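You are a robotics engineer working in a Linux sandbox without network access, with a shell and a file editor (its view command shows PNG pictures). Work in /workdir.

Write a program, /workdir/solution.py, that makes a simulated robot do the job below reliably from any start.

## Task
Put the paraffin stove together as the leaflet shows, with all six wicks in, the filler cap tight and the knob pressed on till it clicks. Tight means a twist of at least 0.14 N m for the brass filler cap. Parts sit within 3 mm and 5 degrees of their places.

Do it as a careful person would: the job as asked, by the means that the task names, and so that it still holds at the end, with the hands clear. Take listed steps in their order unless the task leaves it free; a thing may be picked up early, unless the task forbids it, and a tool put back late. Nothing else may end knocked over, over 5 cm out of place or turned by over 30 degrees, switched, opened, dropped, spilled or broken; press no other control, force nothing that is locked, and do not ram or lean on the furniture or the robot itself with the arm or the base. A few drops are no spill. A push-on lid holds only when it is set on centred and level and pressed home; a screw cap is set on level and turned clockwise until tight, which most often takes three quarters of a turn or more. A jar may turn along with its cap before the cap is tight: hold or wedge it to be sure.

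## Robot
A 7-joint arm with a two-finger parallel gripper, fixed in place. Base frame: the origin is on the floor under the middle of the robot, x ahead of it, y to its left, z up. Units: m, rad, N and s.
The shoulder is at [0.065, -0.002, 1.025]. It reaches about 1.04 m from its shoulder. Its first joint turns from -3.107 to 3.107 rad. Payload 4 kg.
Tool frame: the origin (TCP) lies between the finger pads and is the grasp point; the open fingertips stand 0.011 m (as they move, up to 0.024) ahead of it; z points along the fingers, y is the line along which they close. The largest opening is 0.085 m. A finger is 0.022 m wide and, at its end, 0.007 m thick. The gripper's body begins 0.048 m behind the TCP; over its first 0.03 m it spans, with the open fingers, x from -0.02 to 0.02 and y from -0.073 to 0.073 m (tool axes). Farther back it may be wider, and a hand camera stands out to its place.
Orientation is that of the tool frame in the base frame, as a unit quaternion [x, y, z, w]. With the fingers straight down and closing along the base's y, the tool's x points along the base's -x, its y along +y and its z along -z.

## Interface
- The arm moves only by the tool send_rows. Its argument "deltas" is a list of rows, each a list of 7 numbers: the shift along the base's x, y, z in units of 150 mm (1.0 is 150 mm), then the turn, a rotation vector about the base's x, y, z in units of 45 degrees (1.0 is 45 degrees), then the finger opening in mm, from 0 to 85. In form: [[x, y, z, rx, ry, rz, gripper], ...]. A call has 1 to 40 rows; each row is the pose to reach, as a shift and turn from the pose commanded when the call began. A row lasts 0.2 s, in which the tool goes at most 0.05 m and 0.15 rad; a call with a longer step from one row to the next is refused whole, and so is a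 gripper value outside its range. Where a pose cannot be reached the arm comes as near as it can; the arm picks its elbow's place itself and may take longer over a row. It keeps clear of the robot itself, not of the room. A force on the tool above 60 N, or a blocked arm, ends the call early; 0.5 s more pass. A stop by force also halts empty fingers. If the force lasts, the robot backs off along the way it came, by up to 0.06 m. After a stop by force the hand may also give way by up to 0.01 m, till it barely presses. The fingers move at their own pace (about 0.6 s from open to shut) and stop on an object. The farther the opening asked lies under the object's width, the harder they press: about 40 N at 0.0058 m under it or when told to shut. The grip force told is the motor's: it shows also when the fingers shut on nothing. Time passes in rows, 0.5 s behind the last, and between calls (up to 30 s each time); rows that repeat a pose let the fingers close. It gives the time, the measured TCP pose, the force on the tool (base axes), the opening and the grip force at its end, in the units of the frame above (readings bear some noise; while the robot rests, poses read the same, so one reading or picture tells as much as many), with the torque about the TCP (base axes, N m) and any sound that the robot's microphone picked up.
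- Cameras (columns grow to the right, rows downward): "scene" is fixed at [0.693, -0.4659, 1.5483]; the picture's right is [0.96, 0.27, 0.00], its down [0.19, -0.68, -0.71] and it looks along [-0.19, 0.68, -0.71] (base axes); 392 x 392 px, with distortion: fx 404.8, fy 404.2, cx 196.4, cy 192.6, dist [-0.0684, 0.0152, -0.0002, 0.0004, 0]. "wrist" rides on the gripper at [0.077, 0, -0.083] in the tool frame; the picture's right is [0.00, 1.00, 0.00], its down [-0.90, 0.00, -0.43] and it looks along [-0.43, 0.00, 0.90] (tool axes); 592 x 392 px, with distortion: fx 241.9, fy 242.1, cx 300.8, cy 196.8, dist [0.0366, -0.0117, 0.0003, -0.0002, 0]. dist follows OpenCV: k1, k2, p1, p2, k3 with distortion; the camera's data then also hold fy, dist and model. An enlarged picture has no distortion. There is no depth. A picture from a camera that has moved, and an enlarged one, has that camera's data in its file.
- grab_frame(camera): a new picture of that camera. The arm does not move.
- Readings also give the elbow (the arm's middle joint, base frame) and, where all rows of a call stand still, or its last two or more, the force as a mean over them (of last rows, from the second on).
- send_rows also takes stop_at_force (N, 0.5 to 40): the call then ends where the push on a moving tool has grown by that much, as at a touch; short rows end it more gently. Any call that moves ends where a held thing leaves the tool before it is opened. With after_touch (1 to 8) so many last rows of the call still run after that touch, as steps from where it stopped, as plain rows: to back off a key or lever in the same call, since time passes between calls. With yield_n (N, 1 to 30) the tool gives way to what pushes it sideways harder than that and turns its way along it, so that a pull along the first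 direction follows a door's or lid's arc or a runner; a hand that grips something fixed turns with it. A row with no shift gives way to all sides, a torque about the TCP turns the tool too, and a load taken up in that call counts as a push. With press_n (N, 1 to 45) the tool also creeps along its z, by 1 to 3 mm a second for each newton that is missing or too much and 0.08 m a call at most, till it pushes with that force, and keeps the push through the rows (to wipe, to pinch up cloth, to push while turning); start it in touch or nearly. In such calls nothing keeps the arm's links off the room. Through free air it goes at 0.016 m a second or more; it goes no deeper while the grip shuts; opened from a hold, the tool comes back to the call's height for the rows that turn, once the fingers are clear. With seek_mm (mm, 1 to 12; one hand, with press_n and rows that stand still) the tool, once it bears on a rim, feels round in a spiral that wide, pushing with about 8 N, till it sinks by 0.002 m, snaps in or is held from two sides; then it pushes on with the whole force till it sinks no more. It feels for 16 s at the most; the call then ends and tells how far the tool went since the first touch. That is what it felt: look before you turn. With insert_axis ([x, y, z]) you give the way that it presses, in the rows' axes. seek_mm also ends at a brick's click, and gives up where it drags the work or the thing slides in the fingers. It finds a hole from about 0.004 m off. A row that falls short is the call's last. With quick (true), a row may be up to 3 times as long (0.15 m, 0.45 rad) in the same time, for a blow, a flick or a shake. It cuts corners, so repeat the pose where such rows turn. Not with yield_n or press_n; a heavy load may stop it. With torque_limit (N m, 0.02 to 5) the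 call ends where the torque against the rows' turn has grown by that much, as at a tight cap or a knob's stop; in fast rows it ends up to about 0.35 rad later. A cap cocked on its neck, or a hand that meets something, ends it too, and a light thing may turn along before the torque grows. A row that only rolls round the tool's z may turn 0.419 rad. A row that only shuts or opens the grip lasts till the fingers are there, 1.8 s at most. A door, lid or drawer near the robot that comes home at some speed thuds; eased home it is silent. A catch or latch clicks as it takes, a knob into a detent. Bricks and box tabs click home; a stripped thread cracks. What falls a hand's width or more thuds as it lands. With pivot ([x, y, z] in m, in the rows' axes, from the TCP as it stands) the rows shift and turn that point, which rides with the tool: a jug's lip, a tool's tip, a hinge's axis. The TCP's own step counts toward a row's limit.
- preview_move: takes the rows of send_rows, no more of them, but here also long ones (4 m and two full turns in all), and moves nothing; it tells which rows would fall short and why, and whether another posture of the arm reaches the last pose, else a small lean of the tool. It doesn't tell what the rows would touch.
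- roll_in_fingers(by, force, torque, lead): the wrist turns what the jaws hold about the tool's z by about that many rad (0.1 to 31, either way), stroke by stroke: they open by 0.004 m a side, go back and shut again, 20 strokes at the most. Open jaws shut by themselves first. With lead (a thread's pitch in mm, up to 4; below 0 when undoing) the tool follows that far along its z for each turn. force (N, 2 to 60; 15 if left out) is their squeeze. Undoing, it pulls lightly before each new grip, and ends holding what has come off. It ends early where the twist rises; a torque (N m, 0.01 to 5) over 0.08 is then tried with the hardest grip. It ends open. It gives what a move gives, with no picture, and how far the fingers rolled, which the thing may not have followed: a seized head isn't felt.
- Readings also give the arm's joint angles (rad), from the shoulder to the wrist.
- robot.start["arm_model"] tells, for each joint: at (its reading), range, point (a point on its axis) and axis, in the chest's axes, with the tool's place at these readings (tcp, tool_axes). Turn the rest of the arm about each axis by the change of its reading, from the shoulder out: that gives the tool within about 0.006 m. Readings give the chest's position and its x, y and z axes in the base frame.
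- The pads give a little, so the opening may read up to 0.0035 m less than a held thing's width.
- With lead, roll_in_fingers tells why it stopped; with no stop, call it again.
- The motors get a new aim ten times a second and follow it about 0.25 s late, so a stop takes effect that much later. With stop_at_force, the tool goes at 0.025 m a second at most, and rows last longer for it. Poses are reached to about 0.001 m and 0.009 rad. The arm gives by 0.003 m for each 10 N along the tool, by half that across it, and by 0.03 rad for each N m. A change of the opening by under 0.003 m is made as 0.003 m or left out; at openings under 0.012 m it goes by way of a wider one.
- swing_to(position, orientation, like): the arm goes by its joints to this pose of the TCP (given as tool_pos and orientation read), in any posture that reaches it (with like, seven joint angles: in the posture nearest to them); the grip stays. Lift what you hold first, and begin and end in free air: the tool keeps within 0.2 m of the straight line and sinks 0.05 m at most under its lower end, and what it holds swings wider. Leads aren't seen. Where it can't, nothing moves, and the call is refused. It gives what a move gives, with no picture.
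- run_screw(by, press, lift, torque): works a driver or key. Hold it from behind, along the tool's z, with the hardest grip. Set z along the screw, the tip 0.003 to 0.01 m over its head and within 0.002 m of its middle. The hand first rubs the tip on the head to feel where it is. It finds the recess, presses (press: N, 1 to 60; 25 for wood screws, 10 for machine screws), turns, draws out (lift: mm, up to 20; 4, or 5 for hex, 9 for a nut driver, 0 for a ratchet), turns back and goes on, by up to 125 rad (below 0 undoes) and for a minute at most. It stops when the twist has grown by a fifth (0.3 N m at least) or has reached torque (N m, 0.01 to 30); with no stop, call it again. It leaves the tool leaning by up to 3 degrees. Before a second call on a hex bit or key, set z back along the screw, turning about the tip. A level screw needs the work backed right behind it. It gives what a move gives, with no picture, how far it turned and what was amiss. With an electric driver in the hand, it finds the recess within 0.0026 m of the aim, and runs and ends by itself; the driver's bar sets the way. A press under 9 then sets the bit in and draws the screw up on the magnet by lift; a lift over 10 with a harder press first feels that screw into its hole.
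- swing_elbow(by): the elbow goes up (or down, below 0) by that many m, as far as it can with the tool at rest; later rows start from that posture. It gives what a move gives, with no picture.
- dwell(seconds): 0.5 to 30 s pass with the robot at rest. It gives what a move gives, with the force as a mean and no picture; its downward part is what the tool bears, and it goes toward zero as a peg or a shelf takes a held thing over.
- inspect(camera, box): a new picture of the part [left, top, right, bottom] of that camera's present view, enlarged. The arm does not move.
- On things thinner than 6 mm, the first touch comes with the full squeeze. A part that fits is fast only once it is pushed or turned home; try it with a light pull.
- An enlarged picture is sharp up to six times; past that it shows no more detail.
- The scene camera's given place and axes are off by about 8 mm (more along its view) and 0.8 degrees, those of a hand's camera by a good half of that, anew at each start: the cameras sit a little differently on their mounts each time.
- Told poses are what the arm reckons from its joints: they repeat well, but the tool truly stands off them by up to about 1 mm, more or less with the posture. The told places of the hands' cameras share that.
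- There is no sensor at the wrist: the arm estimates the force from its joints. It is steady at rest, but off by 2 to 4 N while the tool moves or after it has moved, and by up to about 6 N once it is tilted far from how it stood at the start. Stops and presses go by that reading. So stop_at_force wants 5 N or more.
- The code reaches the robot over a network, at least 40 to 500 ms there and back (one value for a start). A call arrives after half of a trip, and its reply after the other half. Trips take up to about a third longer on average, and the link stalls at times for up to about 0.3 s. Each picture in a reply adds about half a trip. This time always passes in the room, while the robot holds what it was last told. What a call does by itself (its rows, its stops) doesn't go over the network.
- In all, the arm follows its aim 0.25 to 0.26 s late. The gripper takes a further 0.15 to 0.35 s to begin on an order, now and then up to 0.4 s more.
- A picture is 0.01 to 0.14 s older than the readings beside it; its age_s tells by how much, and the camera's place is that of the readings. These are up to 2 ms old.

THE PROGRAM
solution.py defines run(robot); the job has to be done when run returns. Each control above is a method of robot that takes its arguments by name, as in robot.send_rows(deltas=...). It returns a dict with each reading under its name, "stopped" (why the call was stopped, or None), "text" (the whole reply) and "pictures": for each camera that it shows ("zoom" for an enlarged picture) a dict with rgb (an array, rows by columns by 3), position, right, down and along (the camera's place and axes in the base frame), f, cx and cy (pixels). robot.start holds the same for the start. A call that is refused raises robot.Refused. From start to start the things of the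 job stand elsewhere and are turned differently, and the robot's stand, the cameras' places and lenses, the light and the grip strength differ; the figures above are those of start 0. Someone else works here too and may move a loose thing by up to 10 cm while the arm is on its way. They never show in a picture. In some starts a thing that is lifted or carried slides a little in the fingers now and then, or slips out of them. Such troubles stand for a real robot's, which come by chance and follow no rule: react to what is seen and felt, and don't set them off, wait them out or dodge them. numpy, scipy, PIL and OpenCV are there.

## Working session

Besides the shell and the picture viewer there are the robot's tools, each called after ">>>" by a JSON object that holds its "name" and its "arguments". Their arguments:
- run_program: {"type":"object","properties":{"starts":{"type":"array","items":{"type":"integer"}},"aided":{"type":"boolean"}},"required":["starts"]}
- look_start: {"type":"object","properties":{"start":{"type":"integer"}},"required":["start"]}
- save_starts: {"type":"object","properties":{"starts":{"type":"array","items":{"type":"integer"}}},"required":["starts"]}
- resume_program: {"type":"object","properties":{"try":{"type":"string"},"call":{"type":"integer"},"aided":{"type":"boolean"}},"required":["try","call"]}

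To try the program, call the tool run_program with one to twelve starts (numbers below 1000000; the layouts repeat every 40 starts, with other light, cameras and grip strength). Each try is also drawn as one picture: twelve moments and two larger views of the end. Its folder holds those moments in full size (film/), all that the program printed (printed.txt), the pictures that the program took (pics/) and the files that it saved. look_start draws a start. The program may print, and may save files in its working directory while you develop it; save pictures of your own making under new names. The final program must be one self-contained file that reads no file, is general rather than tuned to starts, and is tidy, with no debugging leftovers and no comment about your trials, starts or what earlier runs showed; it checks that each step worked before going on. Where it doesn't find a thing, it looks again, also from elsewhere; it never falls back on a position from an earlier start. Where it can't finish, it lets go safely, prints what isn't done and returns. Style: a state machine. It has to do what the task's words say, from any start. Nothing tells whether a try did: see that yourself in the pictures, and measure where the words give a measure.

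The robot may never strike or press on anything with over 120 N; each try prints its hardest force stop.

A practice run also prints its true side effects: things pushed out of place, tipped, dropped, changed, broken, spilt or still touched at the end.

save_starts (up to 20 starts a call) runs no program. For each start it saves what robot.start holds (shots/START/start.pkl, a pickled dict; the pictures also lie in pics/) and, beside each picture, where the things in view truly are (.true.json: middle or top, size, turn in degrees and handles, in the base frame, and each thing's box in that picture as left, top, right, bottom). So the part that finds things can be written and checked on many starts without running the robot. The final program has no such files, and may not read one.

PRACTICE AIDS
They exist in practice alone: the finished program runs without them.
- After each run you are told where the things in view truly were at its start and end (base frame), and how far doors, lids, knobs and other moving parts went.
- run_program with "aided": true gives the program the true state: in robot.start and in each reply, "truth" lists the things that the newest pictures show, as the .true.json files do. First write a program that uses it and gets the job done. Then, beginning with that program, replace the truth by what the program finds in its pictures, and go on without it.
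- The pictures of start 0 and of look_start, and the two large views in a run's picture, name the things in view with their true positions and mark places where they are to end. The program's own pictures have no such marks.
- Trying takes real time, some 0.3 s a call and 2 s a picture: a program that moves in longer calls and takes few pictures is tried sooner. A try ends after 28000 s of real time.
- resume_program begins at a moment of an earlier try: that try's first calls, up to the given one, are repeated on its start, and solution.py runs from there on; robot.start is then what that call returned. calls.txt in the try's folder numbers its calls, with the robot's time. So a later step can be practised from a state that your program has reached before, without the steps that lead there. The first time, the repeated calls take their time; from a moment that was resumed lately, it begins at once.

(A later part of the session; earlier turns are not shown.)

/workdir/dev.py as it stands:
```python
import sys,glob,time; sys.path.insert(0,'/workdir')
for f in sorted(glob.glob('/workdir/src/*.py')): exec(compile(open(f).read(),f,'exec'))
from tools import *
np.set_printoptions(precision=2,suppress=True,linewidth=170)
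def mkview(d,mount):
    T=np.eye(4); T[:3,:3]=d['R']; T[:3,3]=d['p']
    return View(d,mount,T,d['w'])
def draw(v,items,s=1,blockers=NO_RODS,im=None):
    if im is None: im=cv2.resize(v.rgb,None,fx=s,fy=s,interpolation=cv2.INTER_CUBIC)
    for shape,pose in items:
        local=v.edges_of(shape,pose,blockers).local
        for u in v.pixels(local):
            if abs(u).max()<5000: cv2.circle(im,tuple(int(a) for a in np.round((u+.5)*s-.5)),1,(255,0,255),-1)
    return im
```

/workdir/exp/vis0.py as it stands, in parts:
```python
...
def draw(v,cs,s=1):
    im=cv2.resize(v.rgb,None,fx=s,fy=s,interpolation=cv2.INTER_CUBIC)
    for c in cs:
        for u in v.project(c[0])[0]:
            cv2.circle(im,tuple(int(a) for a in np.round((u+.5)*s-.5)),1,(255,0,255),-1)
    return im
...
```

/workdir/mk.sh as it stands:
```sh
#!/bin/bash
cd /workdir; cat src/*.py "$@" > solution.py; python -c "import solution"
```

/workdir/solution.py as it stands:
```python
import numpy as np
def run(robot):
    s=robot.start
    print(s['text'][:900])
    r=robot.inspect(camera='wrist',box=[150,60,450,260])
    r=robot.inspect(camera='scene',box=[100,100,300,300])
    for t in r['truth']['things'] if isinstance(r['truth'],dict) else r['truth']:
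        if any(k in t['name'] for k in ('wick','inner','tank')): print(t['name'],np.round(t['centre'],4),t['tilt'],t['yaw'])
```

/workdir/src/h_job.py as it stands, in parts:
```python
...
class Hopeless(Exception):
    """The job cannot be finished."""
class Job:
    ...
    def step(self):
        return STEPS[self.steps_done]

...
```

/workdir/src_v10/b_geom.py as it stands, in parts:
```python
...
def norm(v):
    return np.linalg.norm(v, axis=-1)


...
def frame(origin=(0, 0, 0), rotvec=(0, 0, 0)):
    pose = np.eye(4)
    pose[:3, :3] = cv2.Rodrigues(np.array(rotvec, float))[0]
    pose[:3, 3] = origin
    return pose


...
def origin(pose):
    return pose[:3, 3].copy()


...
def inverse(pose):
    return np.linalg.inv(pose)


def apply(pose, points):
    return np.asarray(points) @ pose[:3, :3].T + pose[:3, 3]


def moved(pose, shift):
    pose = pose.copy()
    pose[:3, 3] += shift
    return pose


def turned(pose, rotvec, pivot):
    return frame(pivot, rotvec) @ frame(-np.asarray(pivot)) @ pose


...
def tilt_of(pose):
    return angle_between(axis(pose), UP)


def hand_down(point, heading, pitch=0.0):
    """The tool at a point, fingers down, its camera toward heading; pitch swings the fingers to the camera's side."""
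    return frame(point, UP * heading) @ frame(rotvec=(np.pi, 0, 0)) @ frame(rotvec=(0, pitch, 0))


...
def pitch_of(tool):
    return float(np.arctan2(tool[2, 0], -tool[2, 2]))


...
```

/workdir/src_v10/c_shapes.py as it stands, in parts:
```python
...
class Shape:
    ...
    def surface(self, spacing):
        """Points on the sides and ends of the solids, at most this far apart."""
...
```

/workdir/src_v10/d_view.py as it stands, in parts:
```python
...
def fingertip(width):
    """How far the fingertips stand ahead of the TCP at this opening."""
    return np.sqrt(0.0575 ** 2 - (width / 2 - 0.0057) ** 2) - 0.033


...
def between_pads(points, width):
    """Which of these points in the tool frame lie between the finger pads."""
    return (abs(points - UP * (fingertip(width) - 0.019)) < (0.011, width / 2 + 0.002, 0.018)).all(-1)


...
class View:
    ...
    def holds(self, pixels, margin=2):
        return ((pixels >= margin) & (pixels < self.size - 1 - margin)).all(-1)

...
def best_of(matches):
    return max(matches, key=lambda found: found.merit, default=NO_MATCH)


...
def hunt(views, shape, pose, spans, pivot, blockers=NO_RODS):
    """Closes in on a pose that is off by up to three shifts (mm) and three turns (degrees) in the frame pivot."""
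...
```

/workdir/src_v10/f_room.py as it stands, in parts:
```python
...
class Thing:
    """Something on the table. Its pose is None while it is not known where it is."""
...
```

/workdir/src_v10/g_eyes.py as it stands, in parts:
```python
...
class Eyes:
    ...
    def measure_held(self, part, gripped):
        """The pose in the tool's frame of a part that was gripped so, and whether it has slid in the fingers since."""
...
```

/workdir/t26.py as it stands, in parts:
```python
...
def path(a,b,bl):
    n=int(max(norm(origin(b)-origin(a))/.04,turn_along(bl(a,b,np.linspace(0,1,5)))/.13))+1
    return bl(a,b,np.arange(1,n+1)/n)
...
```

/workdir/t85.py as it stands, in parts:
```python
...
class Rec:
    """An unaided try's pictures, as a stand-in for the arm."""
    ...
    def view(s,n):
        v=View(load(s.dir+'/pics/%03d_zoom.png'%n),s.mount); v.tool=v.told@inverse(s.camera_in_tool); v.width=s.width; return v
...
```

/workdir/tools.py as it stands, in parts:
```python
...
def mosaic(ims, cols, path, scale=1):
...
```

```bash
cd /workdir && ./mk.sh && cat > t87.py <<'EOF'
from t85 import *
def held_of(kind,lean,k=0):
    hold=kind.holds[k]; own=frame(np.multiply(hold.contact,MM))@hand_down((0,0,0),0,lean*DEG)@frame(UP*(GRIP_DEPTH-fingertip(hold.width*MM)))
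    return inverse(own)
if __name__=='__main__':
  R=Rec('035_start33'); R.width=.0445; part=Thing(INNER); ims=[]
  fits=[]; f0=dev.fit
  def f(*a,**k): r=f0(*a,**k); fits.append(r); return r
  dev.fit=f
  for pick,ns in ((285,[291,293,295,299,306,310,317,321,323,327,335]),(364,[370,372,375,380,384,390,396,403]),(433,[439,442,446])):
    lean=round(pitch_of(R.view(pick).tool)/DEG/5)*5; g=held_of(INNER,lean); print('lean',lean)
    for n in ns:
        R.queue=[n]; R.tool=R.view(n).tool; fits.clear(); new,slid=R.E.measure_held(part,g); out=[]
        for m in fits:
            rel=inverse(R.tool@g)@m.pose
            out.append('%.2f/%.0f (%s) %.1fd'%(m.score,m.merit,' '.join('%.1f'%x for x in origin(rel)*1e3),tilt_of(rel)/DEG))
        print(n,'pitch %.1f'%(pitch_of(R.tool)/DEG),'SLID'*int(slid),' | '.join(out[:2]+[out[2+int(np.argmax([m.merit for m in fits[2:]]))]]))
        if n in (299,384):
            for m in (fits[0],best_of(fits[2:])): ims.append(np.array(draw(R.view(n),[(INNER.shape,m.pose)]))[20:370,130:470])
  mosaic(ims,4,'/workdir/tmp/show.png',1.2)
EOF
timeout 550 python t87.py
```

```text
lean 5
291 pitch 4.8 SLID 0.27/13 (-0.1 -0.3 -0.0) 0.8d | 0.32/16 (-3.1 0.7 0.1) 3.7d | 0.74/52 (-7.6 0.8 -11.0) 7.7d
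293 pitch 4.8 SLID 0.30/15 (-0.0 -0.2 -0.0) 0.6d | 0.35/19 (-2.8 -1.3 0.1) 3.7d | 0.79/57 (-5.3 -0.4 -10.3) 5.9d
295 pitch 11.3 SLID 0.31/15 (-0.1 -0.0 -0.1) 0.7d | 0.35/19 (-2.3 -1.0 0.1) 3.1d | 0.78/55 (0.9 -0.1 -9.5) 1.2d
299 pitch 11.0 SLID 0.30/15 (-0.0 -0.0 -0.1) 0.6d | 0.33/17 (-3.0 -0.5 0.1) 3.4d | 0.80/58 (0.8 -0.3 -10.1) 1.6d
306 pitch 10.7 SLID 0.32/16 (-0.3 -0.2 -0.0) 0.5d | 0.41/23 (-2.8 -0.0 0.1) 3.9d | 0.79/56 (3.4 0.0 -9.0) 3.9d
310 pitch 10.5 SLID 0.31/16 (-0.3 -0.2 0.0) 0.5d | 0.40/23 (-2.9 -0.5 0.1) 4.2d | 0.78/55 (-0.2 -1.1 -9.8) 1.3d
317 pitch 10.5 SLID 0.42/24 (0.0 -0.1 -0.1) 0.7d | 0.43/25 (-1.1 -0.9 -0.0) 2.3d | 0.74/53 (1.6 -1.3 -10.4) 2.4d
321 pitch 10.6 SLID 0.42/24 (0.1 -0.0 -0.1) 0.6d | 0.44/25 (-0.9 0.7 -0.0) 1.8d | 0.76/53 (3.0 -0.7 -9.7) 3.2d
323 pitch 2.4 SLID 0.44/25 (-0.2 0.0 0.0) 0.9d | 0.45/26 (-1.1 -0.1 0.0) 1.6d | 0.76/54 (3.2 -0.9 -9.8) 3.5d
327 pitch 2.0 SLID 0.44/26 (0.0 -0.0 0.0) 0.7d | 0.44/26 (-2.1 -0.6 0.1) 2.6d | 0.73/52 (-1.8 1.6 -10.4) 3.2d
335 pitch 2.0 SLID 0.35/19 (-0.4 0.2 0.0) 0.2d | 0.46/27 (-2.2 -1.9 0.1) 4.1d | 0.80/55 (4.0 -0.0 -8.9) 5.0d
lean 10
370 pitch 9.9 SLID 0.38/21 (-0.8 -0.6 0.0) 1.3d | 0.48/28 (-2.9 1.5 0.1) 4.7d | 0.80/54 (-9.0 2.6 -8.4) 10.0d
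372 pitch 9.9 SLID 0.36/19 (-0.8 -0.7 0.0) 1.4d | 0.37/20 (-2.8 1.1 0.1) 3.4d | 0.76/53 (-4.9 0.4 -9.7) 4.0d
375 pitch 15.9 SLID 0.39/21 (1.2 -0.3 -0.1) 0.8d | 0.38/21 (-2.6 0.9 0.1) 3.1d | 0.83/57 (-0.0 -0.4 -7.9) 0.3d
380 pitch 15.6 SLID 0.49/29 (1.3 -0.2 -0.1) 1.0d | 0.55/32 (-2.9 1.1 0.1) 4.5d | 0.82/57 (0.0 -0.4 -7.7) 0.3d
384 pitch 15.5 SLID 0.49/29 (1.3 -0.2 -0.1) 0.9d | 0.52/30 (-2.7 -1.2 0.1) 4.2d | 0.82/56 (0.0 -0.3 -7.8) 0.3d
390 pitch 15.2 SLID 0.46/27 (-0.0 0.6 -0.0) 0.8d | 0.49/28 (-2.4 -0.5 0.0) 3.4d | 0.81/56 (2.8 -0.2 -7.4) 3.2d
396 pitch 15.1 SLID 0.50/29 (-0.3 -0.1 -0.0) 1.1d | 0.47/28 (-2.6 -2.3 0.1) 4.8d | 0.81/57 (3.5 -0.2 -7.3) 3.8d
403 pitch 15.6 SLID 0.45/25 (-0.1 -0.1 -0.1) 0.9d | 0.46/26 (-1.2 -1.4 0.0) 2.5d | 0.78/56 (5.0 -0.2 -7.0) 5.5d
lean 20
439 pitch 20.5  0.77/47 (-0.2 0.2 -0.1) 0.7d | 0.77/47 (-0.1 0.4 -0.1) 0.8d | 0.74/44 (-0.4 0.2 -0.8) 0.7d
442 pitch 20.2  0.77/47 (-0.1 0.3 -0.1) 0.7d | 0.79/48 (-0.1 0.3 -0.1) 0.8d | 0.81/50 (-0.2 0.4 -1.5) 0.7d
446 pitch 20.1  0.81/49 (-0.1 0.3 -0.1) 0.7d | 0.82/50 (-0.1 0.4 -0.1) 0.8d | 0.82/50 (-0.2 0.4 -0.9) 0.7d
```

View /workdir/tmp/show.png

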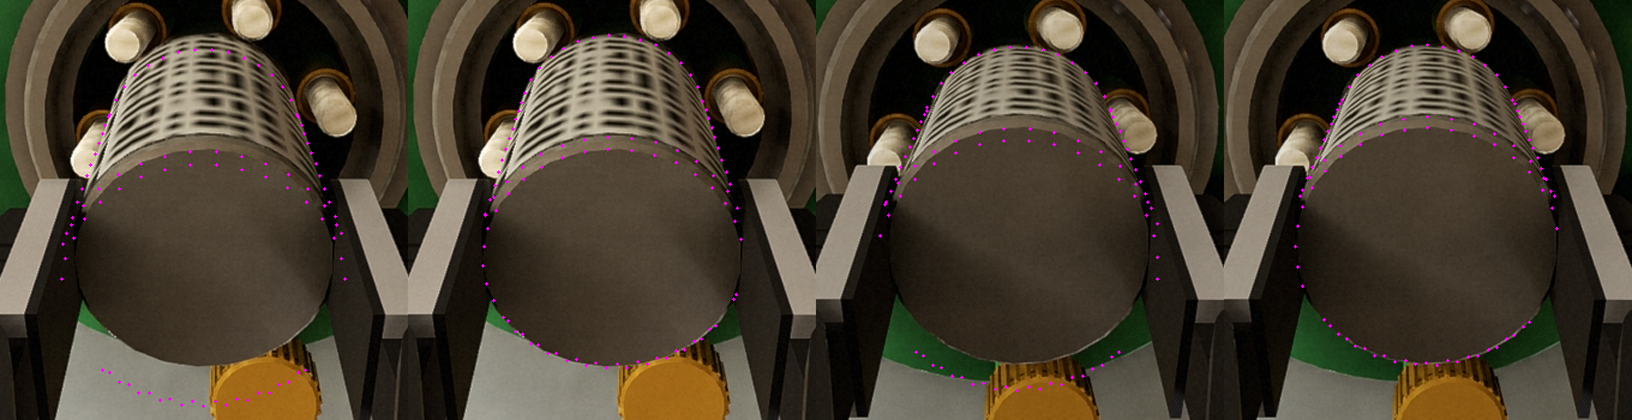

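```bash
cd /workdir && python - <<'EOF'
import sys; sys.path.insert(0,'/workdir'); from sub import sub
sub('d_','''    def beats(self, other):
        """Whether it explains the pictures clearly better than a match that is likelier in itself."""
''','''    def outdoes(self, other):
        """Whether it explains the pictures better than a match that is somewhat likelier in itself."""
        return self.merit > 1.15 * other.merit + 1

    def beats(self, other):
        """Whether it explains the pictures clearly better than a match that is much likelier in itself."""
''')
sub('g_','''        steady = rocked if rocked.merit > 1.15 * steady.merit + 1 else steady
        starts = [turned(moved(pose, -UP * drop * MM), pads[:3, 1] * angle * DEG, origin(pads))
                  for angle, drop in product(range(-28, 29, 14), (0, 12, 28))]
        slid = [hunt(views, shape, start, (2.5, 0, 8, 9, 8, 6), pads) for start in starts]
        slid = [other for other in slid if other.score > STILL_THERE
                and norm(apply(other.pose @ inverse(pose), origin(pads)) - origin(pads)) < farthest
                and between_pads(apply(inverse(arm.tool) @ other.pose, shape.surface(3 * MM)), arm.width).any()]
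        slid = best_of(fit(views, shape, other.pose, (0.8, 0.6, 2, 1.5, 3, 1.5), pads)
                       for other in sorted(slid, key=lambda other: -other.merit)[:3])
        return''','''        steady = rocked if rocked.outdoes(steady) else steady

        def best_slide(angles, spans):
            starts = [turned(moved(pose, -UP * drop * MM), pads[:3, 1] * angle * DEG, origin(pads))
                      for angle, drop in product(angles, (0, 12, 28))]
            found = [hunt(views, shape, start, spans, pads) for start in starts]
            found = [other for other in found if other.score > STILL_THERE
                     and norm(apply(other.pose @ inverse(pose), origin(pads)) - origin(pads)) < farthest
                     and between_pads(apply(inverse(arm.tool) @ other.pose, shape.surface(3 * MM)), arm.width).any()]
            return best_of(fit(views, shape, other.pose, (0.8, 0.6, 2, 1.5, 3, 1.5), pads)
                           for other in sorted(found, key=lambda other: -other.merit)[:3])

        sunk, swung = best_slide([0], (1, 0, 8, 0.5, 0.5, 1)), best_slide(range(-28, 29, 14), (2.5, 0, 8, 9, 8, 6))
        slid = sunk if sunk.beats(steady) and not swung.outdoes(sunk) else swung
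        return''')
EOF
./mk.sh && cat > t88.py <<'EOF'
from t87 import *
R=Rec('035_start33'); R.width=.0445; part=Thing(INNER)
fits=[]; f0=dev.fit
def f(*a,**k): r=f0(*a,**k); fits.append(r); return r
dev.fit=f
for pick,ns in ((285,[291,293,295,299,306,310,317,321,323,327,335]),(364,[370,372,375,380,384,390,396,403]),(433,[439,442,446])):
    lean=round(pitch_of(R.view(pick).tool)/DEG/5)*5; g=g0=held_of(INNER,lean); print('lean',lean)
    for n in ns:
        R.queue=[n]; R.tool=R.view(n).tool; fits.clear(); new,slid=R.E.measure_held(part,g); g=new if slid else g
        rel=inverse(g0)@new
        print(n,'SLID'*int(slid),' '.join('%.2f/%.0f'%(m.score,m.merit) for m in fits),'->',np.round(origin(rel)*1e3,1),'%.1f'%(tilt_of(rel)/DEG))
EOF
timeout 550 python t88.py; timeout 300 python t85.py | cut -c1-140 | head -8
```

```text
lean 5
291 SLID 0.27/13 0.32/16 0.67/47 0.69/49 0.48/33 0.73/51 0.74/52 0.73/52 -> [ 0.9 -0.4 -8.4] 0.2
293  0.73/51 0.73/52 0.72/51 0.48/32 0.77/54 0.78/54 0.78/55 -> [ 0.8 -0.7 -8.4] 0.6
295  0.75/53 0.73/52 0.75/54 0.66/47 0.75/54 0.79/56 0.66/42 -> [ 1.1 -0.3 -8.5] 0.2
299  0.77/56 0.78/56 0.77/56 0.74/53 0.80/57 0.78/55 0.64/44 -> [ 1.  -0.3 -8.5] 0.2
306  0.75/54 0.75/52 0.75/53 0.74/53 0.78/55 0.79/56 0.73/51 -> [ 0.9 -0.6 -8.5] 0.6
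310  0.75/54 0.77/54 0.76/54 0.72/51 0.77/56 0.76/55 0.77/54 -> [ 0.9 -0.5 -8.5] 0.6
317  0.68/48 0.72/50 0.72/52 0.64/45 0.71/49 0.74/52 0.72/50 -> [ 2.  -0.9 -8.5] 1.1
321  0.67/47 0.73/52 0.72/52 0.63/44 0.75/53 0.73/52 0.71/52 -> [ 2.3 -0.3 -8.5] 1.1
323  0.68/47 0.72/51 0.72/53 0.65/46 0.75/53 0.73/51 0.75/51 -> [ 2.  -0.9 -8.4] 1.1
327  0.63/43 0.73/51 0.72/52 0.66/47 0.77/53 0.74/53 0.76/54 -> [ 4.2  0.9 -8.3] 3.1
335  0.76/54 0.75/53 0.75/55 0.49/33 0.78/56 0.80/56 0.78/55 -> [ 1.4 -0.6 -8.4] 0.4
lean 10
370 SLID 0.38/21 0.48/28 0.75/51 0.75/52 0.43/28 0.78/52 0.80/54 0.75/52 -> [-0.5 -0.7 -7.3] 0.8
372  0.75/50 0.76/52 0.76/53 0.74/51 0.80/52 0.79/51 0.78/51 -> [-0.4 -0.6 -7.4] 0.7
375  0.82/57 0.82/57 0.82/58 0.82/58 0.82/57 0.79/51 0.74/41 -> [ 0.1 -0.4 -7.4] 0.3
380  0.82/57 0.83/56 0.82/57 0.81/57 0.83/57 0.77/51 0.76/50 -> [ 0.1 -0.4 -7.4] 0.3
384  0.81/56 0.80/56 0.82/57 0.80/57 0.81/55 0.76/50 0.79/52 -> [ 0.1 -0.4 -7.4] 0.4
390  0.70/47 0.81/56 0.76/52 0.71/49 0.80/55 0.75/50 0.75/51 -> [ 2.9 -0.2 -7.3] 3.1
396  0.75/52 0.80/55 0.76/52 0.69/47 0.81/56 0.80/56 0.78/53 -> [-0.1 -0.  -7.4] 0.6
403  0.75/51 0.71/48 0.77/53 0.76/53 0.80/56 0.79/55 0.80/57 -> [-0.9 -1.  -7.4] 1.9
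lean 20
439  0.77/47 0.77/47 0.79/48 0.80/50 0.74/44 0.73/42 0.74/37 -> [-0.2  0.2 -0.1] 0.7
442  0.77/47 0.79/48 0.80/50 0.79/49 0.81/50 0.72/44 0.68/40 -> [-0.1  0.3 -0.1] 0.7
446  0.81/49 0.82/50 0.81/50 0.83/51 0.82/50 0.82/49 0.82/50 -> [-0.1  0.3 -0.1] 0.7
pitch 24.9959574491795
338 0.49/24.6 0.50/25.6 0.50/25.9 0.36/18.0 0.50/25.3 0.53/30.0 0.56/29.5 0.55/29.2  foot in tool [0.02 0.34 0.02] apart 0.3 foot [446.11 52
340 0.50/25.1 0.50/25.8 0.49/25.4 0.62/32.7 0.35/17.0 0.62/34.6 0.60/33.2 0.63/35.2  foot in tool [0.02 0.23 0.01] apart 0.1 foot [641.87 48
344 0.50/25.4 0.50/25.5 0.50/25.9 0.39/20.1 0.51/25.8 0.62/34.6 0.62/34.9 0.54/30.6  foot in tool [0.01 0.24 0.01] apart 0.0 foot [641.73 48
346 0.51/25.7 0.52/26.7 0.50/26.1 0.50/25.3 0.42/22.7 0.61/33.2 0.61/33.5 0.48/28.1  foot in tool [-0.04  0.21 -0.02] apart 0.1 foot [636.25
351 0.51/25.9 0.51/25.9 0.51/26.7 0.39/20.9 0.51/25.7 0.62/33.9 0.54/30.7 0.62/35.4  foot in tool [-0.04  0.21 -0.02] apart 0.0 foot [636.3 
353 0.52/26.2 0.52/26.3 0.51/26.6 0.45/24.6 0.52/26.3 0.61/34.2 0.61/33.9 0.58/31.8  foot in tool [-0.04  0.22 -0.02] apart 0.0 foot [636.31
355 0.51/26.2 0.51/26.1 0.51/26.8 0.43/22.9 0.52/26.2 0.54/32.0 0.62/35.8 0.54/30.8  foot in tool [-0.03  0.22 -0.02] apart 0.0 foot [636.32
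```

```bash
cd /workdir && cat > exp/quit.py <<'EOF'
Job.give_up = _give0
_lu = Job.line_up
def _line_up(self):
    if self.step.kind is (LEG if self.robot.start['tool_pos'][0] * 1e4 % 2 < 1 or 1 else RING): raise Hopeless('on purpose')
    return _lu(self)
Job.line_up = _line_up
EOF
./mk.sh exp/hooks.py exp/quit.py
```

```text
(no output)
```

>>> {"name": "run_program", "arguments": {"starts": [32,25], "aided": true}}

```text
start 32: the program ran to its end; ended at 668 s after 320 calls; force stops 0; side effects: none; picture: runs/040_start32/film.png
truly, at the start (base frame, m): stove tank middle [0.583, 0.428, 0.79], turned -45.0 degrees; cotton wick middle [0.288, 0.595, 0.772], turned -39.0 degrees; cotton wick middle [0.321, 0.569, 0.772], turned -39.0 degrees; cotton wick middle [0.354, 0.543, 0.772], turned -39.0 degrees; cotton wick middle [0.387, 0.517, 0.772], turned -39.0 degrees; cotton wick middle [0.42, 0.491, 0.772], turned -39.0 degrees; cotton wick middle [0.316, 0.63, 0.772], turned -39.0 degrees; stove leg middle [0.381, 0.578, 0.818], turned -39.0 degrees; stove leg middle [0.414, 0.551, 0.818], turned -39.0 degrees; stove leg middle [0.447, 0.525, 0.818], turned -39.0 degrees; inner burner sleeve middle [0.52, 0.275, 0.77], turned -123.0 degrees; outer burner sleeve middle [0.613, 0.163, 0.775], turned 24.0 degrees; green chimney middle [0.506, 0.606, 0.787], turned -45.0 degrees; black top ring middle [0.814, 0.244, 0.748], turned -44.0 degrees; pan support middle [0.44, 0.777, 0.755], turned 151.0 degrees; brass filler cap middle [0.704, 0.102, 0.748], turned 23.0 degrees
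truly, at the end (base frame, m): stove tank middle [0.583, 0.428, 0.79], turned -46.0 degrees; stove leg middle [0.381, 0.577, 0.818], turned -38.0 degrees; stove leg middle [0.414, 0.551, 0.818], turned -38.0 degrees; stove leg middle [0.622, 0.23, 0.813], turned -109.0 degrees; inner burner sleeve middle [0.582, 0.429, 0.855], turned -109.0 degrees; outer burner sleeve middle [0.583, 0.429, 0.86], turned 39.0 degrees; green chimney middle [0.583, 0.428, 0.872], turned -60.0 degrees; black top ring middle [0.814, 0.244, 0.748], turned -44.0 degrees; pan support middle [0.44, 0.777, 0.755], turned 151.0 degrees; brass filler cap middle [0.522, 0.37, 0.837], turned 52.0 degrees; red wick knob middle [0.663, 0.405, 0.837], turned -94.0 degrees; white bulb guard middle [0.848, -0.029, 0.774], turned -45.0 degrees

start 25: the program ran to its end; ended at 652 s after 311 calls; force stops 0; side effects: none; picture: runs/040_start25/film.png
truly, at the start (base frame, m): stove tank middle [0.407, 0.322, 0.79], turned -45.0 degrees; cotton wick middle [0.093, 0.485, 0.772], turned -59.0 degrees; cotton wick middle [0.115, 0.449, 0.772], turned -59.0 degrees; cotton wick middle [0.136, 0.413, 0.772], turned -59.0 degrees; cotton wick middle [0.158, 0.377, 0.772], turned -59.0 degrees; cotton wick middle [0.18, 0.341, 0.772], turned -59.0 degrees; cotton wick middle [0.13, 0.508, 0.772], turned -59.0 degrees; stove leg middle [0.174, 0.436, 0.818], turned -59.0 degrees; stove leg middle [0.196, 0.4, 0.818], turned -59.0 degrees; stove leg middle [0.217, 0.364, 0.818], turned -59.0 degrees; inner burner sleeve middle [0.477, 0.038, 0.77], turned -42.0 degrees; outer burner sleeve middle [0.443, 0.125, 0.775], turned -45.0 degrees; green chimney middle [0.32,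 0.501, 0.787], turned 35.0 degrees; black top ring middle [0.646, 0.112, 0.748], turned -44.0 degrees; pan support middle [0.216, 0.647, 0.755], turned -158.0 degrees; brass filler cap middle [0.603, -0.063, 0.748], turned 40.0 degrees
truly, at the end (base frame, m): stove tank middle [0.408, 0.32, 0.79], turned -47.0 degrees; cotton wick middle [0.44, 0.327, 0.822], turned -17.0 degrees; stove leg middle [0.174, 0.435, 0.818], turned -59.0 degrees; stove leg middle [0.195, 0.399, 0.818], turned -59.0 degrees; stove leg middle [0.296, 0.494, 0.813], turned -101.0 degrees; inner burner sleeve middle [0.409, 0.32, 0.855], turned 16.0 degrees; outer burner sleeve middle [0.408, 0.32, 0.86], turned -15.0 degrees; green chimney middle [0.408, 0.32, 0.872], turned 4.0 degrees; black top ring middle [0.646, 0.112, 0.748], turned -44.0 degrees; pan support middle [0.216, 0.647, 0.755], turned -158.0 degrees; brass filler cap middle [0.346, 0.263, 0.837], turned 84.0 degrees; red wick knob middle [0.488, 0.295, 0.837], turned -2.0 degrees; wick block middle [0.155, 0.424, 0.752], turned -59.0 degrees; leaflet middle [0.583, 0.502, 0.873], turned -44.0 degrees
```

```bash
cd /workdir && ./mk.sh exp/hooks.py && rm -rf runs/038* runs/039*
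cat > near.py <<'EOF'
"""near.py run: the steps of a hooks run that did not go straight through"""
import sys,glob,re
for d in sorted(glob.glob(f'/workdir/runs/{sys.argv[1]}*')):
    t=open(d+'/printed.txt').read(); print('==',d[14:],'DONE' if 'is complete' in t else 'FAILED', 'surveys',t.count('>> survey'))
    for blk in t.split('>> choose_part')[1:]:
        st=re.findall(r'^>> (\w+)',blk,re.M); name=blk.split(' t=')[0]
        plain=[s for s in st if s not in('press_knob','tighten_cap','finish')]
        notes=[l[:70] for l in blk.split('\n')[1:] if l and not l.startswith((' ','>>','The stove'))]
        if (plain and plain!=['approach','take_hold','carry','line_up','lower','let_go']) or 'SLID' in blk or notes:
            print('  ',name,'SLID'*('SLID' in blk),' '.join(s[:4] for s in st),notes)
EOF
```

```text
(no output)
```

>>> {"name": "run_program", "arguments": {"starts": [240,241,242,243,244,245,246,247,248,249], "aided": true}}

```text
start 240: the program ran to its end; ended at 725 s after 413 calls; force stops 0; side effects: none; picture: runs/041_start240/film.png
truly, at the start (base frame, m): stove tank middle [0.576, 0.366, 0.79], turned -48.0 degrees; cotton wick middle [0.235, 0.527, 0.772], turned -44.0 degrees; cotton wick middle [0.265, 0.498, 0.772], turned -44.0 degrees; cotton wick middle [0.295, 0.468, 0.772], turned -44.0 degrees; cotton wick middle [0.325, 0.439, 0.772], turned -44.0 degrees; cotton wick middle [0.355, 0.41, 0.772], turned -44.0 degrees; cotton wick middle [0.265, 0.558, 0.772], turned -44.0 degrees; stove leg middle [0.326, 0.5, 0.818], turned -44.0 degrees; stove leg middle [0.356, 0.47, 0.818], turned -44.0 degrees; stove leg middle [0.386, 0.441, 0.818], turned -44.0 degrees; inner burner sleeve middle [0.55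, 0.174, 0.77], turned -64.0 degrees; outer burner sleeve middle [0.641, 0.137, 0.775], turned -44.0 degrees; green chimney middle [0.463, 0.529, 0.787], turned -43.0 degrees; black top ring middle [0.828, 0.17, 0.748], turned -44.0 degrees; pan support middle [0.38, 0.693, 0.755], turned 145.0 degrees; brass filler cap middle [0.799, -0.022, 0.748], turned 68.0 degrees
truly, at the end (base frame, m): stove tank middle [0.576, 0.366, 0.79], turned -49.0 degrees; cotton wick middle [0.544, 0.36, 0.822], turned -94.0 degrees; cotton wick middle [0.554, 0.391, 0.822], turned -64.0 degrees; cotton wick middle [0.597, 0.342, 0.822], turned -74.0 degrees; cotton wick middle [0.586, 0.398, 0.822], turned -79.0 degrees; cotton wick middle [0.608, 0.373, 0.822], turned -19.0 degrees; cotton wick middle [0.565, 0.335, 0.822], turned -107.0 degrees; stove leg middle [0.591, 0.286, 0.868], turned -19.0 degrees; stove leg middle [0.498, 0.393, 0.868], turned -111.0 degrees; stove leg middle [0.638, 0.421, 0.868], turned -94.0 degrees; inner burner sleeve middle [0.576, 0.367, 0.855], turned -37.0 degrees; outer burner sleeve middle [0.576, 0.366, 0.86], turned -32.0 degrees; green chimney middle [0.575, 0.367, 0.872], turned -61.0 degrees; black top ring middle [0.575, 0.367, 0.938], turned -49.0 degrees; pan support middle [0.575, 0.367, 0.941], turned 131.0 degrees; brass filler cap middle [0.512, 0.311, 0.837], turned 113.0 degrees

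start 241: the program ran to its end; ended at 822 s after 426 calls; force stops 0; side effects: none; picture: runs/041_start241/film.png
truly, at the start (base frame, m): stove tank middle [0.499, 0.439, 0.79], turned -46.0 degrees; cotton wick middle [0.155, 0.589, 0.772], turned -47.0 degrees; cotton wick middle [0.184, 0.558, 0.772], turned -47.0 degrees; cotton wick middle [0.213, 0.528, 0.772], turned -47.0 degrees; cotton wick middle [0.241, 0.497, 0.772], turned -47.0 degrees; cotton wick middle [0.27, 0.467, 0.772], turned -47.0 degrees; cotton wick middle [0.187, 0.619, 0.772], turned -47.0 degrees; stove leg middle [0.245, 0.558, 0.818], turned -47.0 degrees; stove leg middle [0.273, 0.527, 0.818], turned -47.0 degrees; stove leg middle [0.302, 0.497, 0.818], turned -47.0 degrees; inner burner sleeve middle [0.614, 0.143, 0.77], turned -28.0 degrees; outer burner sleeve middle [0.543, 0.23, 0.775], turned -43.0 degrees; green chimney middle [0.351, 0.595, 0.787], turned -139.0 degrees; black top ring middle [0.779, 0.215, 0.748], turned -43.0 degrees; pan support middle [0.285, 0.801, 0.755], turned -97.0 degrees; brass filler cap middle [0.656, 0.058, 0.748], turned -45.0 degrees
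truly, at the end (base frame, m): stove tank middle [0.503, 0.433, 0.79], turned -51.0 degrees; cotton wick middle [0.47, 0.427, 0.822], turned -81.0 degrees; cotton wick middle [0.482, 0.459, 0.822], turned -67.0 degrees; cotton wick middle [0.523, 0.407, 0.822], turned -81.0 degrees; cotton wick middle [0.515, 0.464, 0.822], turned -51.0 degrees; cotton wick middle [0.535, 0.438, 0.822], turned -21.0 degrees; cotton wick middle [0.491, 0.401, 0.822], turned -82.0 degrees; stove leg middle [0.516, 0.352, 0.868], turned -36.0 degrees; stove leg middle [0.426, 0.461, 0.868], turned -125.0 degrees; stove leg middle [0.566, 0.485, 0.868], turned -71.0 degrees; inner burner sleeve middle [0.503, 0.434, 0.855], turned -4.0 degrees; outer burner sleeve middle [0.503, 0.433, 0.86], turned -18.0 degrees; green chimney middle [0.504, 0.433, 0.872], turned -159.0 degrees; black top ring middle [0.504, 0.433, 0.938], turned -50.0 degrees; pan support middle [0.504, 0.432, 0.941], turned -140.0 degrees; brass filler cap middle [0.438, 0.379, 0.837], turned -6.0 degrees

start 242: the program ran to its end; ended at 769 s after 407 calls; force stops 0; side effects: none; picture: runs/041_start242/film.png
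truly, at the start (base frame, m): stove tank middle [0.583, 0.428, 0.79], turned -45.0 degrees; cotton wick middle [0.224, 0.607, 0.772], turned -46.0 degrees; cotton wick middle [0.283, 0.547, 0.772], turned -46.0 degrees; cotton wick middle [0.341, 0.487, 0.772], turned -46.0 degrees; stove leg middle [0.314, 0.578, 0.818], turned -46.0 degrees; stove leg middle [0.344, 0.548, 0.818], turned -46.0 degrees; stove leg middle [0.373, 0.518, 0.818], turned -46.0 degrees; inner burner sleeve middle [0.671, 0.146, 0.77], turned -22.0 degrees; outer burner sleeve middle [0.619, 0.231, 0.775], turned -45.0 degrees; green chimney middle [0.499, 0.613, 0.787], turned -47.0 degrees; black top ring middle [0.842, 0.205, 0.748], turned -52.0 degrees; pan support middle [0.45, 0.807, 0.755], turned -159.0 degrees; brass filler cap middle [0.713, 0.083, 0.748], turned 53.0 degrees; red wick knob middle [0.775, 0.008, 0.749], turned -116.0 degrees
truly, at the end (base frame, m): stove tank middle [0.584, 0.426, 0.79], turned -46.0 degrees; cotton wick middle [0.551, 0.419, 0.822], turned -92.0 degrees; cotton wick middle [0.561, 0.45, 0.822], turned -76.0 degrees; cotton wick middle [0.606, 0.403, 0.822], turned -92.0 degrees; cotton wick middle [0.593, 0.458, 0.822], turned -91.0 degrees; cotton wick middle [0.615, 0.434, 0.822], turned -16.0 degrees; cotton wick middle [0.574, 0.395, 0.822], turned -76.0 degrees; stove leg middle [0.603, 0.347, 0.868], turned -16.0 degrees; stove leg middle [0.505, 0.45, 0.868], turned -121.0 degrees; stove leg middle [0.643, 0.483, 0.868], turned -76.0 degrees; inner burner sleeve middle [0.584, 0.425, 0.855], turned 24.0 degrees; outer burner sleeve middle [0.584, 0.426, 0.86], turned -32.0 degrees; green chimney middle [0.584, 0.427, 0.872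], turned -65.0 degrees; black top ring middle [0.584, 0.426, 0.938], turned -46.0 degrees; pan support middle [0.584, 0.426, 0.941], turned -136.0 degrees; brass filler cap middle [0.523, 0.368, 0.837], turned 97.0 degrees

start 243: the program ran to its end; ended at 842 s after 443 calls; force stops 0; side effects: none; picture: runs/041_start243/film.png
truly, at the start (base frame, m): stove tank middle [0.371, 0.357, 0.79], turned -45.0 degrees; cotton wick middle [0.04, 0.564, 0.772], turned -50.0 degrees; cotton wick middle [0.067, 0.532, 0.772], turned -50.0 degrees; cotton wick middle [0.094, 0.5, 0.772], turned -50.0 degrees; cotton wick middle [0.121, 0.468, 0.772], turned -50.0 degrees; cotton wick middle [0.147, 0.435, 0.772], turned -50.0 degrees; cotton wick middle [0.074, 0.593, 0.772], turned -50.0 degrees; stove leg middle [0.127, 0.528, 0.818], turned -50.0 degrees; stove leg middle [0.154, 0.496, 0.818], turned -50.0 degrees; stove leg middle [0.181, 0.464, 0.818], turned -50.0 degrees; inner burner sleeve middle [0.47, 0.078, 0.77], turned -51.0 degrees; outer burner sleeve middle [0.399, 0.149, 0.775], turned -42.0 degrees; green chimney middle [0.285, 0.532, 0.787], turned -47.0 degrees; black top ring middle [0.601, 0.163, 0.748], turned -45.0 degrees; pan support middle [0.189, 0.682, 0.755], turned -164.0 degrees; brass filler cap middle [0.507, 0.294, 0.748], turned -37.0 degrees
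truly, at the end (base frame, m): stove tank middle [0.373, 0.354, 0.79], turned -48.0 degrees; cotton wick middle [0.341, 0.348, 0.822], turned -93.0 degrees; cotton wick middle [0.351, 0.379, 0.822], turned -63.0 degrees; cotton wick middle [0.396, 0.33, 0.822], turned -78.0 degrees; cotton wick middle [0.383, 0.385, 0.822], turned -33.0 degrees; cotton wick middle [0.406, 0.362, 0.822], turned -18.0 degrees; cotton wick middle [0.363, 0.322, 0.822], turned -92.0 degrees; stove leg middle [0.391, 0.274, 0.868], turned -48.0 degrees; stove leg middle [0.295, 0.379, 0.868], turned -153.0 degrees; stove leg middle [0.434, 0.409, 0.868], turned -63.0 degrees; inner burner sleeve middle [0.374, 0.355, 0.855], turned -24.0 degrees; outer burner sleeve middle [0.373, 0.353, 0.86], turned -15.0 degrees; green chimney middle [0.373, 0.354, 0.872], turned -65.0 degrees; black top ring middle [0.373, 0.355, 0.938], turned -48.0 degrees; pan support middle [0.374, 0.356, 0.941], turned 132.0 degrees; brass filler cap middle [0.311, 0.298, 0.837], turned -100.0 degrees

start 244: the program ran to its end; ended at 751 s after 412 calls; force stops 0; side effects: none; picture: runs/041_start244/film.png
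truly, at the start (base frame, m): stove tank middle [0.477, 0.322, 0.79], turned -45.0 degrees; cotton wick middle [0.158, 0.452, 0.772], turned -41.0 degrees; cotton wick middle [0.19, 0.425, 0.772], turned -41.0 degrees; cotton wick middle [0.221, 0.397, 0.772], turned -41.0 degrees; cotton wick middle [0.253, 0.369, 0.772], turned -41.0 degrees; cotton wick middle [0.284, 0.342, 0.772], turned -41.0 degrees; cotton wick middle [0.187, 0.485, 0.772], turned -41.0 degrees; stove leg middle [0.25, 0.43, 0.818], turned -41.0 degrees; stove leg middle [0.282, 0.402, 0.818], turned -41.0 degrees; stove leg middle [0.313, 0.375, 0.818], turned -41.0 degrees; inner burner sleeve middle [0.565, 0.015, 0.77], turned -35.0 degrees; outer burner sleeve middle [0.497, 0.109, 0.775], turned -45.0 degrees; green chimney middle [0.368, 0.495, 0.787], turned 22.0 degrees; black top ring middle [0.708, 0.135, 0.748], turned -48.0 degrees; pan support middle [0.317, 0.718, 0.755], turned -88.0 degrees; brass filler cap middle [0.659, -0.093, 0.748], turned 7.0 degrees
truly, at the end (base frame, m): stove tank middle [0.481, 0.317, 0.79], turned -50.0 degrees; cotton wick middle [0.449, 0.311, 0.822], turned -109.0 degrees; cotton wick middle [0.46, 0.342, 0.822], turned -65.0 degrees; cotton wick middle [0.503, 0.292, 0.822], turned -66.0 degrees; cotton wick middle [0.492, 0.348, 0.822], turned -94.0 degrees; cotton wick middle [0.513, 0.323, 0.822], turned -65.0 degrees; cotton wick middle [0.47, 0.286, 0.822], turned -49.0 degrees; stove leg middle [0.496, 0.237, 0.868], turned -20.0 degrees; stove leg middle [0.404, 0.345, 0.868], turned -125.0 degrees; stove leg middle [0.544, 0.371, 0.868], turned -110.0 degrees; inner burner sleeve middle [0.482, 0.317, 0.855], turned 5.0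 degrees; outer burner sleeve middle [0.481, 0.318, 0.86], turned -18.0 degrees; green chimney middle [0.482, 0.318, 0.872], turned 2.0 degrees; black top ring middle [0.482, 0.317, 0.938], turned -50.0 degrees; pan support middle [0.482, 0.317, 0.941], turned -140.0 degrees; brass filler cap middle [0.417, 0.263, 0.837], turned 3.0 degrees

start 245: the program ran to its end; ended at 856 s after 426 calls; force stops 0; side effects: none; picture: runs/041_start245/film.png
truly, at the start (base frame, m): stove tank middle [0.442, 0.357, 0.79], turned -45.0 degrees; cotton wick middle [0.09, 0.521, 0.772], turned -45.0 degrees; cotton wick middle [0.119, 0.492, 0.772], turned -45.0 degrees; cotton wick middle [0.149, 0.462, 0.772], turned -45.0 degrees; cotton wick middle [0.179, 0.432, 0.772], turned -45.0 degrees; cotton wick middle [0.209, 0.403, 0.772], turned -45.0 degrees; cotton wick middle [0.121, 0.552, 0.772], turned -45.0 degrees; stove leg middle [0.18, 0.493, 0.818], turned -45.0 degrees; stove leg middle [0.21, 0.464, 0.818], turned -45.0 degrees; stove leg middle [0.24, 0.434, 0.818], turned -45.0 degrees; inner burner sleeve middle [0.546, 0.065, 0.77], turned -83.0 degrees; outer burner sleeve middle [0.467, 0.144, 0.775], turned -47.0 degrees; green chimney middle [0.326, 0.512, 0.787], turned -40.0 degrees; black top ring middle [0.672, 0.163, 0.748], turned -45.0 degrees; pan support middle [0.245, 0.67, 0.755], turned -144.0 degrees; brass filler cap middle [0.615, -0.055, 0.748], turned 55.0 degrees
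truly, at the end (base frame, m): stove tank middle [0.444, 0.353, 0.79], turned -48.0 degrees; cotton wick middle [0.412, 0.346, 0.822], turned -63.0 degrees; cotton wick middle [0.422, 0.378, 0.822], turned -63.0 degrees; cotton wick middle [0.466, 0.329, 0.822], turned -78.0 degrees; cotton wick middle [0.454, 0.384, 0.822], turned -78.0 degrees; cotton wick middle [0.476, 0.36, 0.822], turned -18.0 degrees; cotton wick middle [0.434, 0.322, 0.822], turned -93.0 degrees; stove leg middle [0.461, 0.273, 0.868], turned -18.0 degrees; stove leg middle [0.366, 0.379, 0.868], turned -123.0 degrees; stove leg middle [0.505, 0.408, 0.868], turned -93.0 degrees; inner burner sleeve middle [0.444, 0.353, 0.855], turned -57.0 degrees; outer burner sleeve middle [0.444, 0.353, 0.86], turned -21.0 degrees; green chimney middle [0.444, 0.352, 0.872], turned -59.0 degrees; black top ring middle [0.443, 0.353, 0.938], turned -48.0 degrees; pan support middle [0.443, 0.353, 0.941], turned -138.0 degrees; brass filler cap middle [0.382, 0.297, 0.837], turned 54.0 degrees

start 246: the program ran to its end; ended at 1004 s after 481 calls; force stops 0; side effects: none; picture: runs/041_start246/film.png
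truly, at the start (base frame, m): stove tank middle [0.442, 0.357, 0.79], turned -45.0 degrees; cotton wick middle [0.094, 0.504, 0.772], turned -47.0 degrees; cotton wick middle [0.123, 0.473, 0.772], turned -47.0 degrees; cotton wick middle [0.152, 0.442, 0.772], turned -47.0 degrees; cotton wick middle [0.18, 0.412, 0.772], turned -47.0 degrees; cotton wick middle [0.209, 0.381, 0.772], turned -47.0 degrees; cotton wick middle [0.126, 0.534, 0.772], turned -47.0 degrees; stove leg middle [0.184, 0.472, 0.818], turned -47.0 degrees; stove leg middle [0.212, 0.442, 0.818], turned -47.0 degrees; stove leg middle [0.241, 0.411, 0.818], turned -47.0 degrees; inner burner sleeve middle [0.552, 0.071, 0.77], turned -117.0 degrees; outer burner sleeve middle [0.478, 0.16, 0.775], turned -45.0 degrees; green chimney middle [0.308, 0.509, 0.787], turned 45.0 degrees; black top ring middle [0.672, 0.163, 0.748], turned -45.0 degrees; pan support middle [0.208, 0.652, 0.755], turned -54.0 degrees; brass filler cap middle [0.634, -0.066, 0.748], turned 97.0 degrees
truly, at the end (base frame, m): stove tank middle [0.441, 0.357, 0.79], turned -45.0 degrees; cotton wick middle [0.41, 0.349, 0.822], turned -105.0 degrees; cotton wick middle [0.418, 0.38, 0.822], turned -60.0 degrees; cotton wick middle [0.464, 0.333, 0.822], turned -65.0 degrees; cotton wick middle [0.45, 0.388, 0.822], turned -30.0 degrees; cotton wick middle [0.473, 0.366, 0.822], turned -15.0 degrees; cotton wick middle [0.432, 0.325, 0.822], turned -91.0 degrees; stove leg middle [0.362, 0.379, 0.868], turned -120.0 degrees; stove leg middle [0.5, 0.415, 0.868], turned -64.0 degrees; stove leg middle [0.462, 0.278, 0.868], turned 121.0 degrees; inner burner sleeve middle [0.442, 0.357, 0.855], turned -87.0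 degrees; outer burner sleeve middle [0.441, 0.357, 0.86], turned -28.0 degrees; green chimney middle [0.442, 0.356, 0.872], turned 15.0 degrees; black top ring middle [0.442, 0.356, 0.938], turned -45.0 degrees; pan support middle [0.442, 0.357, 0.941], turned -46.0 degrees; brass filler cap middle [0.382, 0.298, 0.837], turned 112.0 degrees

start 247: the program ran to its end; ended at 2225 s after 737 calls; force stops 0; side effects: ps inner on the floor; picture: runs/041_start247/film.png
truly, at the start (base frame, m): stove tank middle [0.583, 0.286, 0.79], turned -45.0 degrees; cotton wick middle [0.257, 0.416, 0.772], turned -49.0 degrees; cotton wick middle [0.284, 0.384, 0.772], turned -49.0 degrees; cotton wick middle [0.311, 0.352, 0.772], turned -49.0 degrees; cotton wick middle [0.339, 0.32, 0.772], turned -49.0 degrees; cotton wick middle [0.366, 0.288, 0.772], turned -49.0 degrees; cotton wick middle [0.29, 0.445, 0.772], turned -49.0 degrees; stove leg middle [0.345, 0.381, 0.818], turned -49.0 degrees; stove leg middle [0.372, 0.349, 0.818], turned -49.0 degrees; stove leg middle [0.399, 0.317, 0.818], turned -49.0 degrees; inner burner sleeve middle [0.683, 0.027, 0.77], turned 45.0 degrees; outer burner sleeve middle [0.619, 0.089, 0.775], turned -45.0 degrees; green chimney middle [0.505, 0.47, 0.787], turned -45.0 degrees; black top ring middle [0.845, 0.075, 0.748], turned -43.0 degrees; pan support middle [0.433, 0.617, 0.755], turned 39.0 degrees; brass filler cap middle [0.643, -0.03, 0.748], turned 14.0 degrees
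truly, at the end (base frame, m): stove tank middle [0.583, 0.285, 0.79], turned -45.0 degrees; cotton wick middle [0.551, 0.277, 0.822], turned -91.0 degrees; cotton wick middle [0.56, 0.308, 0.822], turned -76.0 degrees; cotton wick middle [0.606, 0.261, 0.822], turned -76.0 degrees; cotton wick middle [0.592, 0.317, 0.822], turned -76.0 degrees; cotton wick middle [0.615, 0.293, 0.822], turned -75.0 degrees; cotton wick middle [0.574, 0.253, 0.822], turned 15.0 degrees; stove leg middle [0.345, 0.38, 0.818], turned -49.0 degrees; stove leg middle [0.372, 0.349, 0.818], turned -49.0 degrees; stove leg middle [0.399, 0.317, 0.818], turned -49.0 degrees; outer burner sleeve middle [0.617, 0.083, 0.775], turned -51.0 degrees; green chimney middle [0.505, 0.47, 0.787], turned -45.0 degrees; black top ring middle [0.845, 0.075, 0.748], turned -43.0 degrees; pan support middle [0.433, 0.617, 0.755], turned 39.0 degrees; brass filler cap middle [0.523, 0.226, 0.837], turned 44.0 degrees; red wick knob middle [0.664, 0.262, 0.837], turned -75.0 degrees

start 248: the program ran to its end; ended at 7370 s after 2498 calls; force stops 0; side effects: none; picture: runs/041_start248/film.png
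truly, at the start (base frame, m): stove tank middle [0.425, 0.431, 0.79], turned -43.0 degrees; cotton wick middle [0.092, 0.566, 0.772], turned -40.0 degrees; cotton wick middle [0.124, 0.539, 0.772], turned -40.0 degrees; cotton wick middle [0.156, 0.512, 0.772], turned -40.0 degrees; cotton wick middle [0.188, 0.485, 0.772], turned -40.0 degrees; cotton wick middle [0.22, 0.458, 0.772], turned -40.0 degrees; cotton wick middle [0.12, 0.6, 0.772], turned -40.0 degrees; stove leg middle [0.184, 0.545, 0.818], turned -40.0 degrees; stove leg middle [0.216, 0.518, 0.818], turned -40.0 degrees; stove leg middle [0.248, 0.491, 0.818], turned -40.0 degrees; inner burner sleeve middle [0.529, 0.145, 0.77], turned -118.0 degrees; outer burner sleeve middle [0.468, 0.224, 0.775], turned -47.0 degrees; green chimney middle [0.314, 0.598, 0.787], turned 30.0 degrees; black top ring middle [0.672, 0.233, 0.748], turned -45.0 degrees; pan support middle [0.177, 0.798, 0.755], turned -128.0 degrees; brass filler cap middle [0.575, 0.088, 0.748], turned -98.0 degrees
truly, at the end (base frame, m): stove tank middle [0.427, 0.427, 0.79], turned -46.0 degrees; stove leg middle [0.486, 0.484, 0.868], turned -60.0 degrees; stove leg middle [0.15, 0.748, 0.747], turned -113.0 degrees; outer burner sleeve middle [0.427, 0.428, 0.86], turned -16.0 degrees; green chimney middle [0.428, 0.427, 0.872], turned 12.0 degrees; black top ring middle [0.672, 0.233, 0.748], turned -45.0 degrees; pan support middle [0.18, 0.818, 0.755], turned -126.0 degrees; brass filler cap middle [0.367, 0.368, 0.837], turned 96.0 degrees; wick block middle [0.169, 0.528, 0.752], turned -40.0 degrees; blue tray middle [0.081, 1.071, 0.755], turned -45.0 degrees

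start 249: the program ran to its end; ended at 823 s after 462 calls; force stops 0; side effects: none; picture: runs/041_start249/film.png
truly, at the start (base frame, m): stove tank middle [0.513, 0.357, 0.79], turned -45.0 degrees; cotton wick middle [0.15, 0.55, 0.772], turned -31.0 degrees; cotton wick middle [0.186, 0.529, 0.772], turned -31.0 degrees; cotton wick middle [0.222, 0.507, 0.772], turned -31.0 degrees; cotton wick middle [0.258, 0.485, 0.772], turned -31.0 degrees; cotton wick middle [0.293, 0.464, 0.772], turned -31.0 degrees; cotton wick middle [0.172, 0.588, 0.772], turned -31.0 degrees; stove leg middle [0.244, 0.545, 0.818], turned -31.0 degrees; stove leg middle [0.28, 0.523, 0.818], turned -31.0 degrees; stove leg middle [0.316, 0.501, 0.818], turned -31.0 degrees; inner burner sleeve middle [0.602, 0.059, 0.77], turned 116.0 degrees; outer burner sleeve middle [0.531, 0.14, 0.775], turned 48.0 degrees; green chimney middle [0.418, 0.536, 0.787], turned -45.0 degrees; black top ring middle [0.742, 0.163, 0.748], turned -45.0 degrees; pan support middle [0.392, 0.769, 0.755], turned 122.0 degrees; brass filler cap middle [0.725, -0.026, 0.748], turned -64.0 degrees
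truly, at the end (base frame, m): stove tank middle [0.517, 0.35, 0.79], turned -49.0 degrees; cotton wick middle [0.506, 0.318, 0.822], turned -64.0 degrees; cotton wick middle [0.496, 0.375, 0.822], turned -64.0 degrees; cotton wick middle [0.538, 0.325, 0.822], turned -80.0 degrees; cotton wick middle [0.528, 0.381, 0.822], turned -79.0 degrees; cotton wick middle [0.549, 0.356, 0.822], turned -17.0 degrees; cotton wick middle [0.484, 0.344, 0.822], turned -63.0 degrees; stove leg middle [0.532, 0.269, 0.868], turned -19.0 degrees; stove leg middle [0.439, 0.377, 0.868], turned -124.0 degrees; stove leg middle [0.579, 0.403, 0.868], turned -79.0 degrees; inner burner sleeve middle [0.518, 0.349, 0.855], turned 157.0 degrees; outer burner sleeve middle [0.518, 0.349, 0.86], turned 27.0 degrees; green chimney middle [0.517, 0.349, 0.872], turned -61.0 degrees; black top ring middle [0.517, 0.349, 0.938], turned -50.0 degrees; pan support middle [0.518, 0.347, 0.941], turned 132.0 degrees; brass filler cap middle [0.453, 0.295, 0.837], turned -37.0 degrees
```

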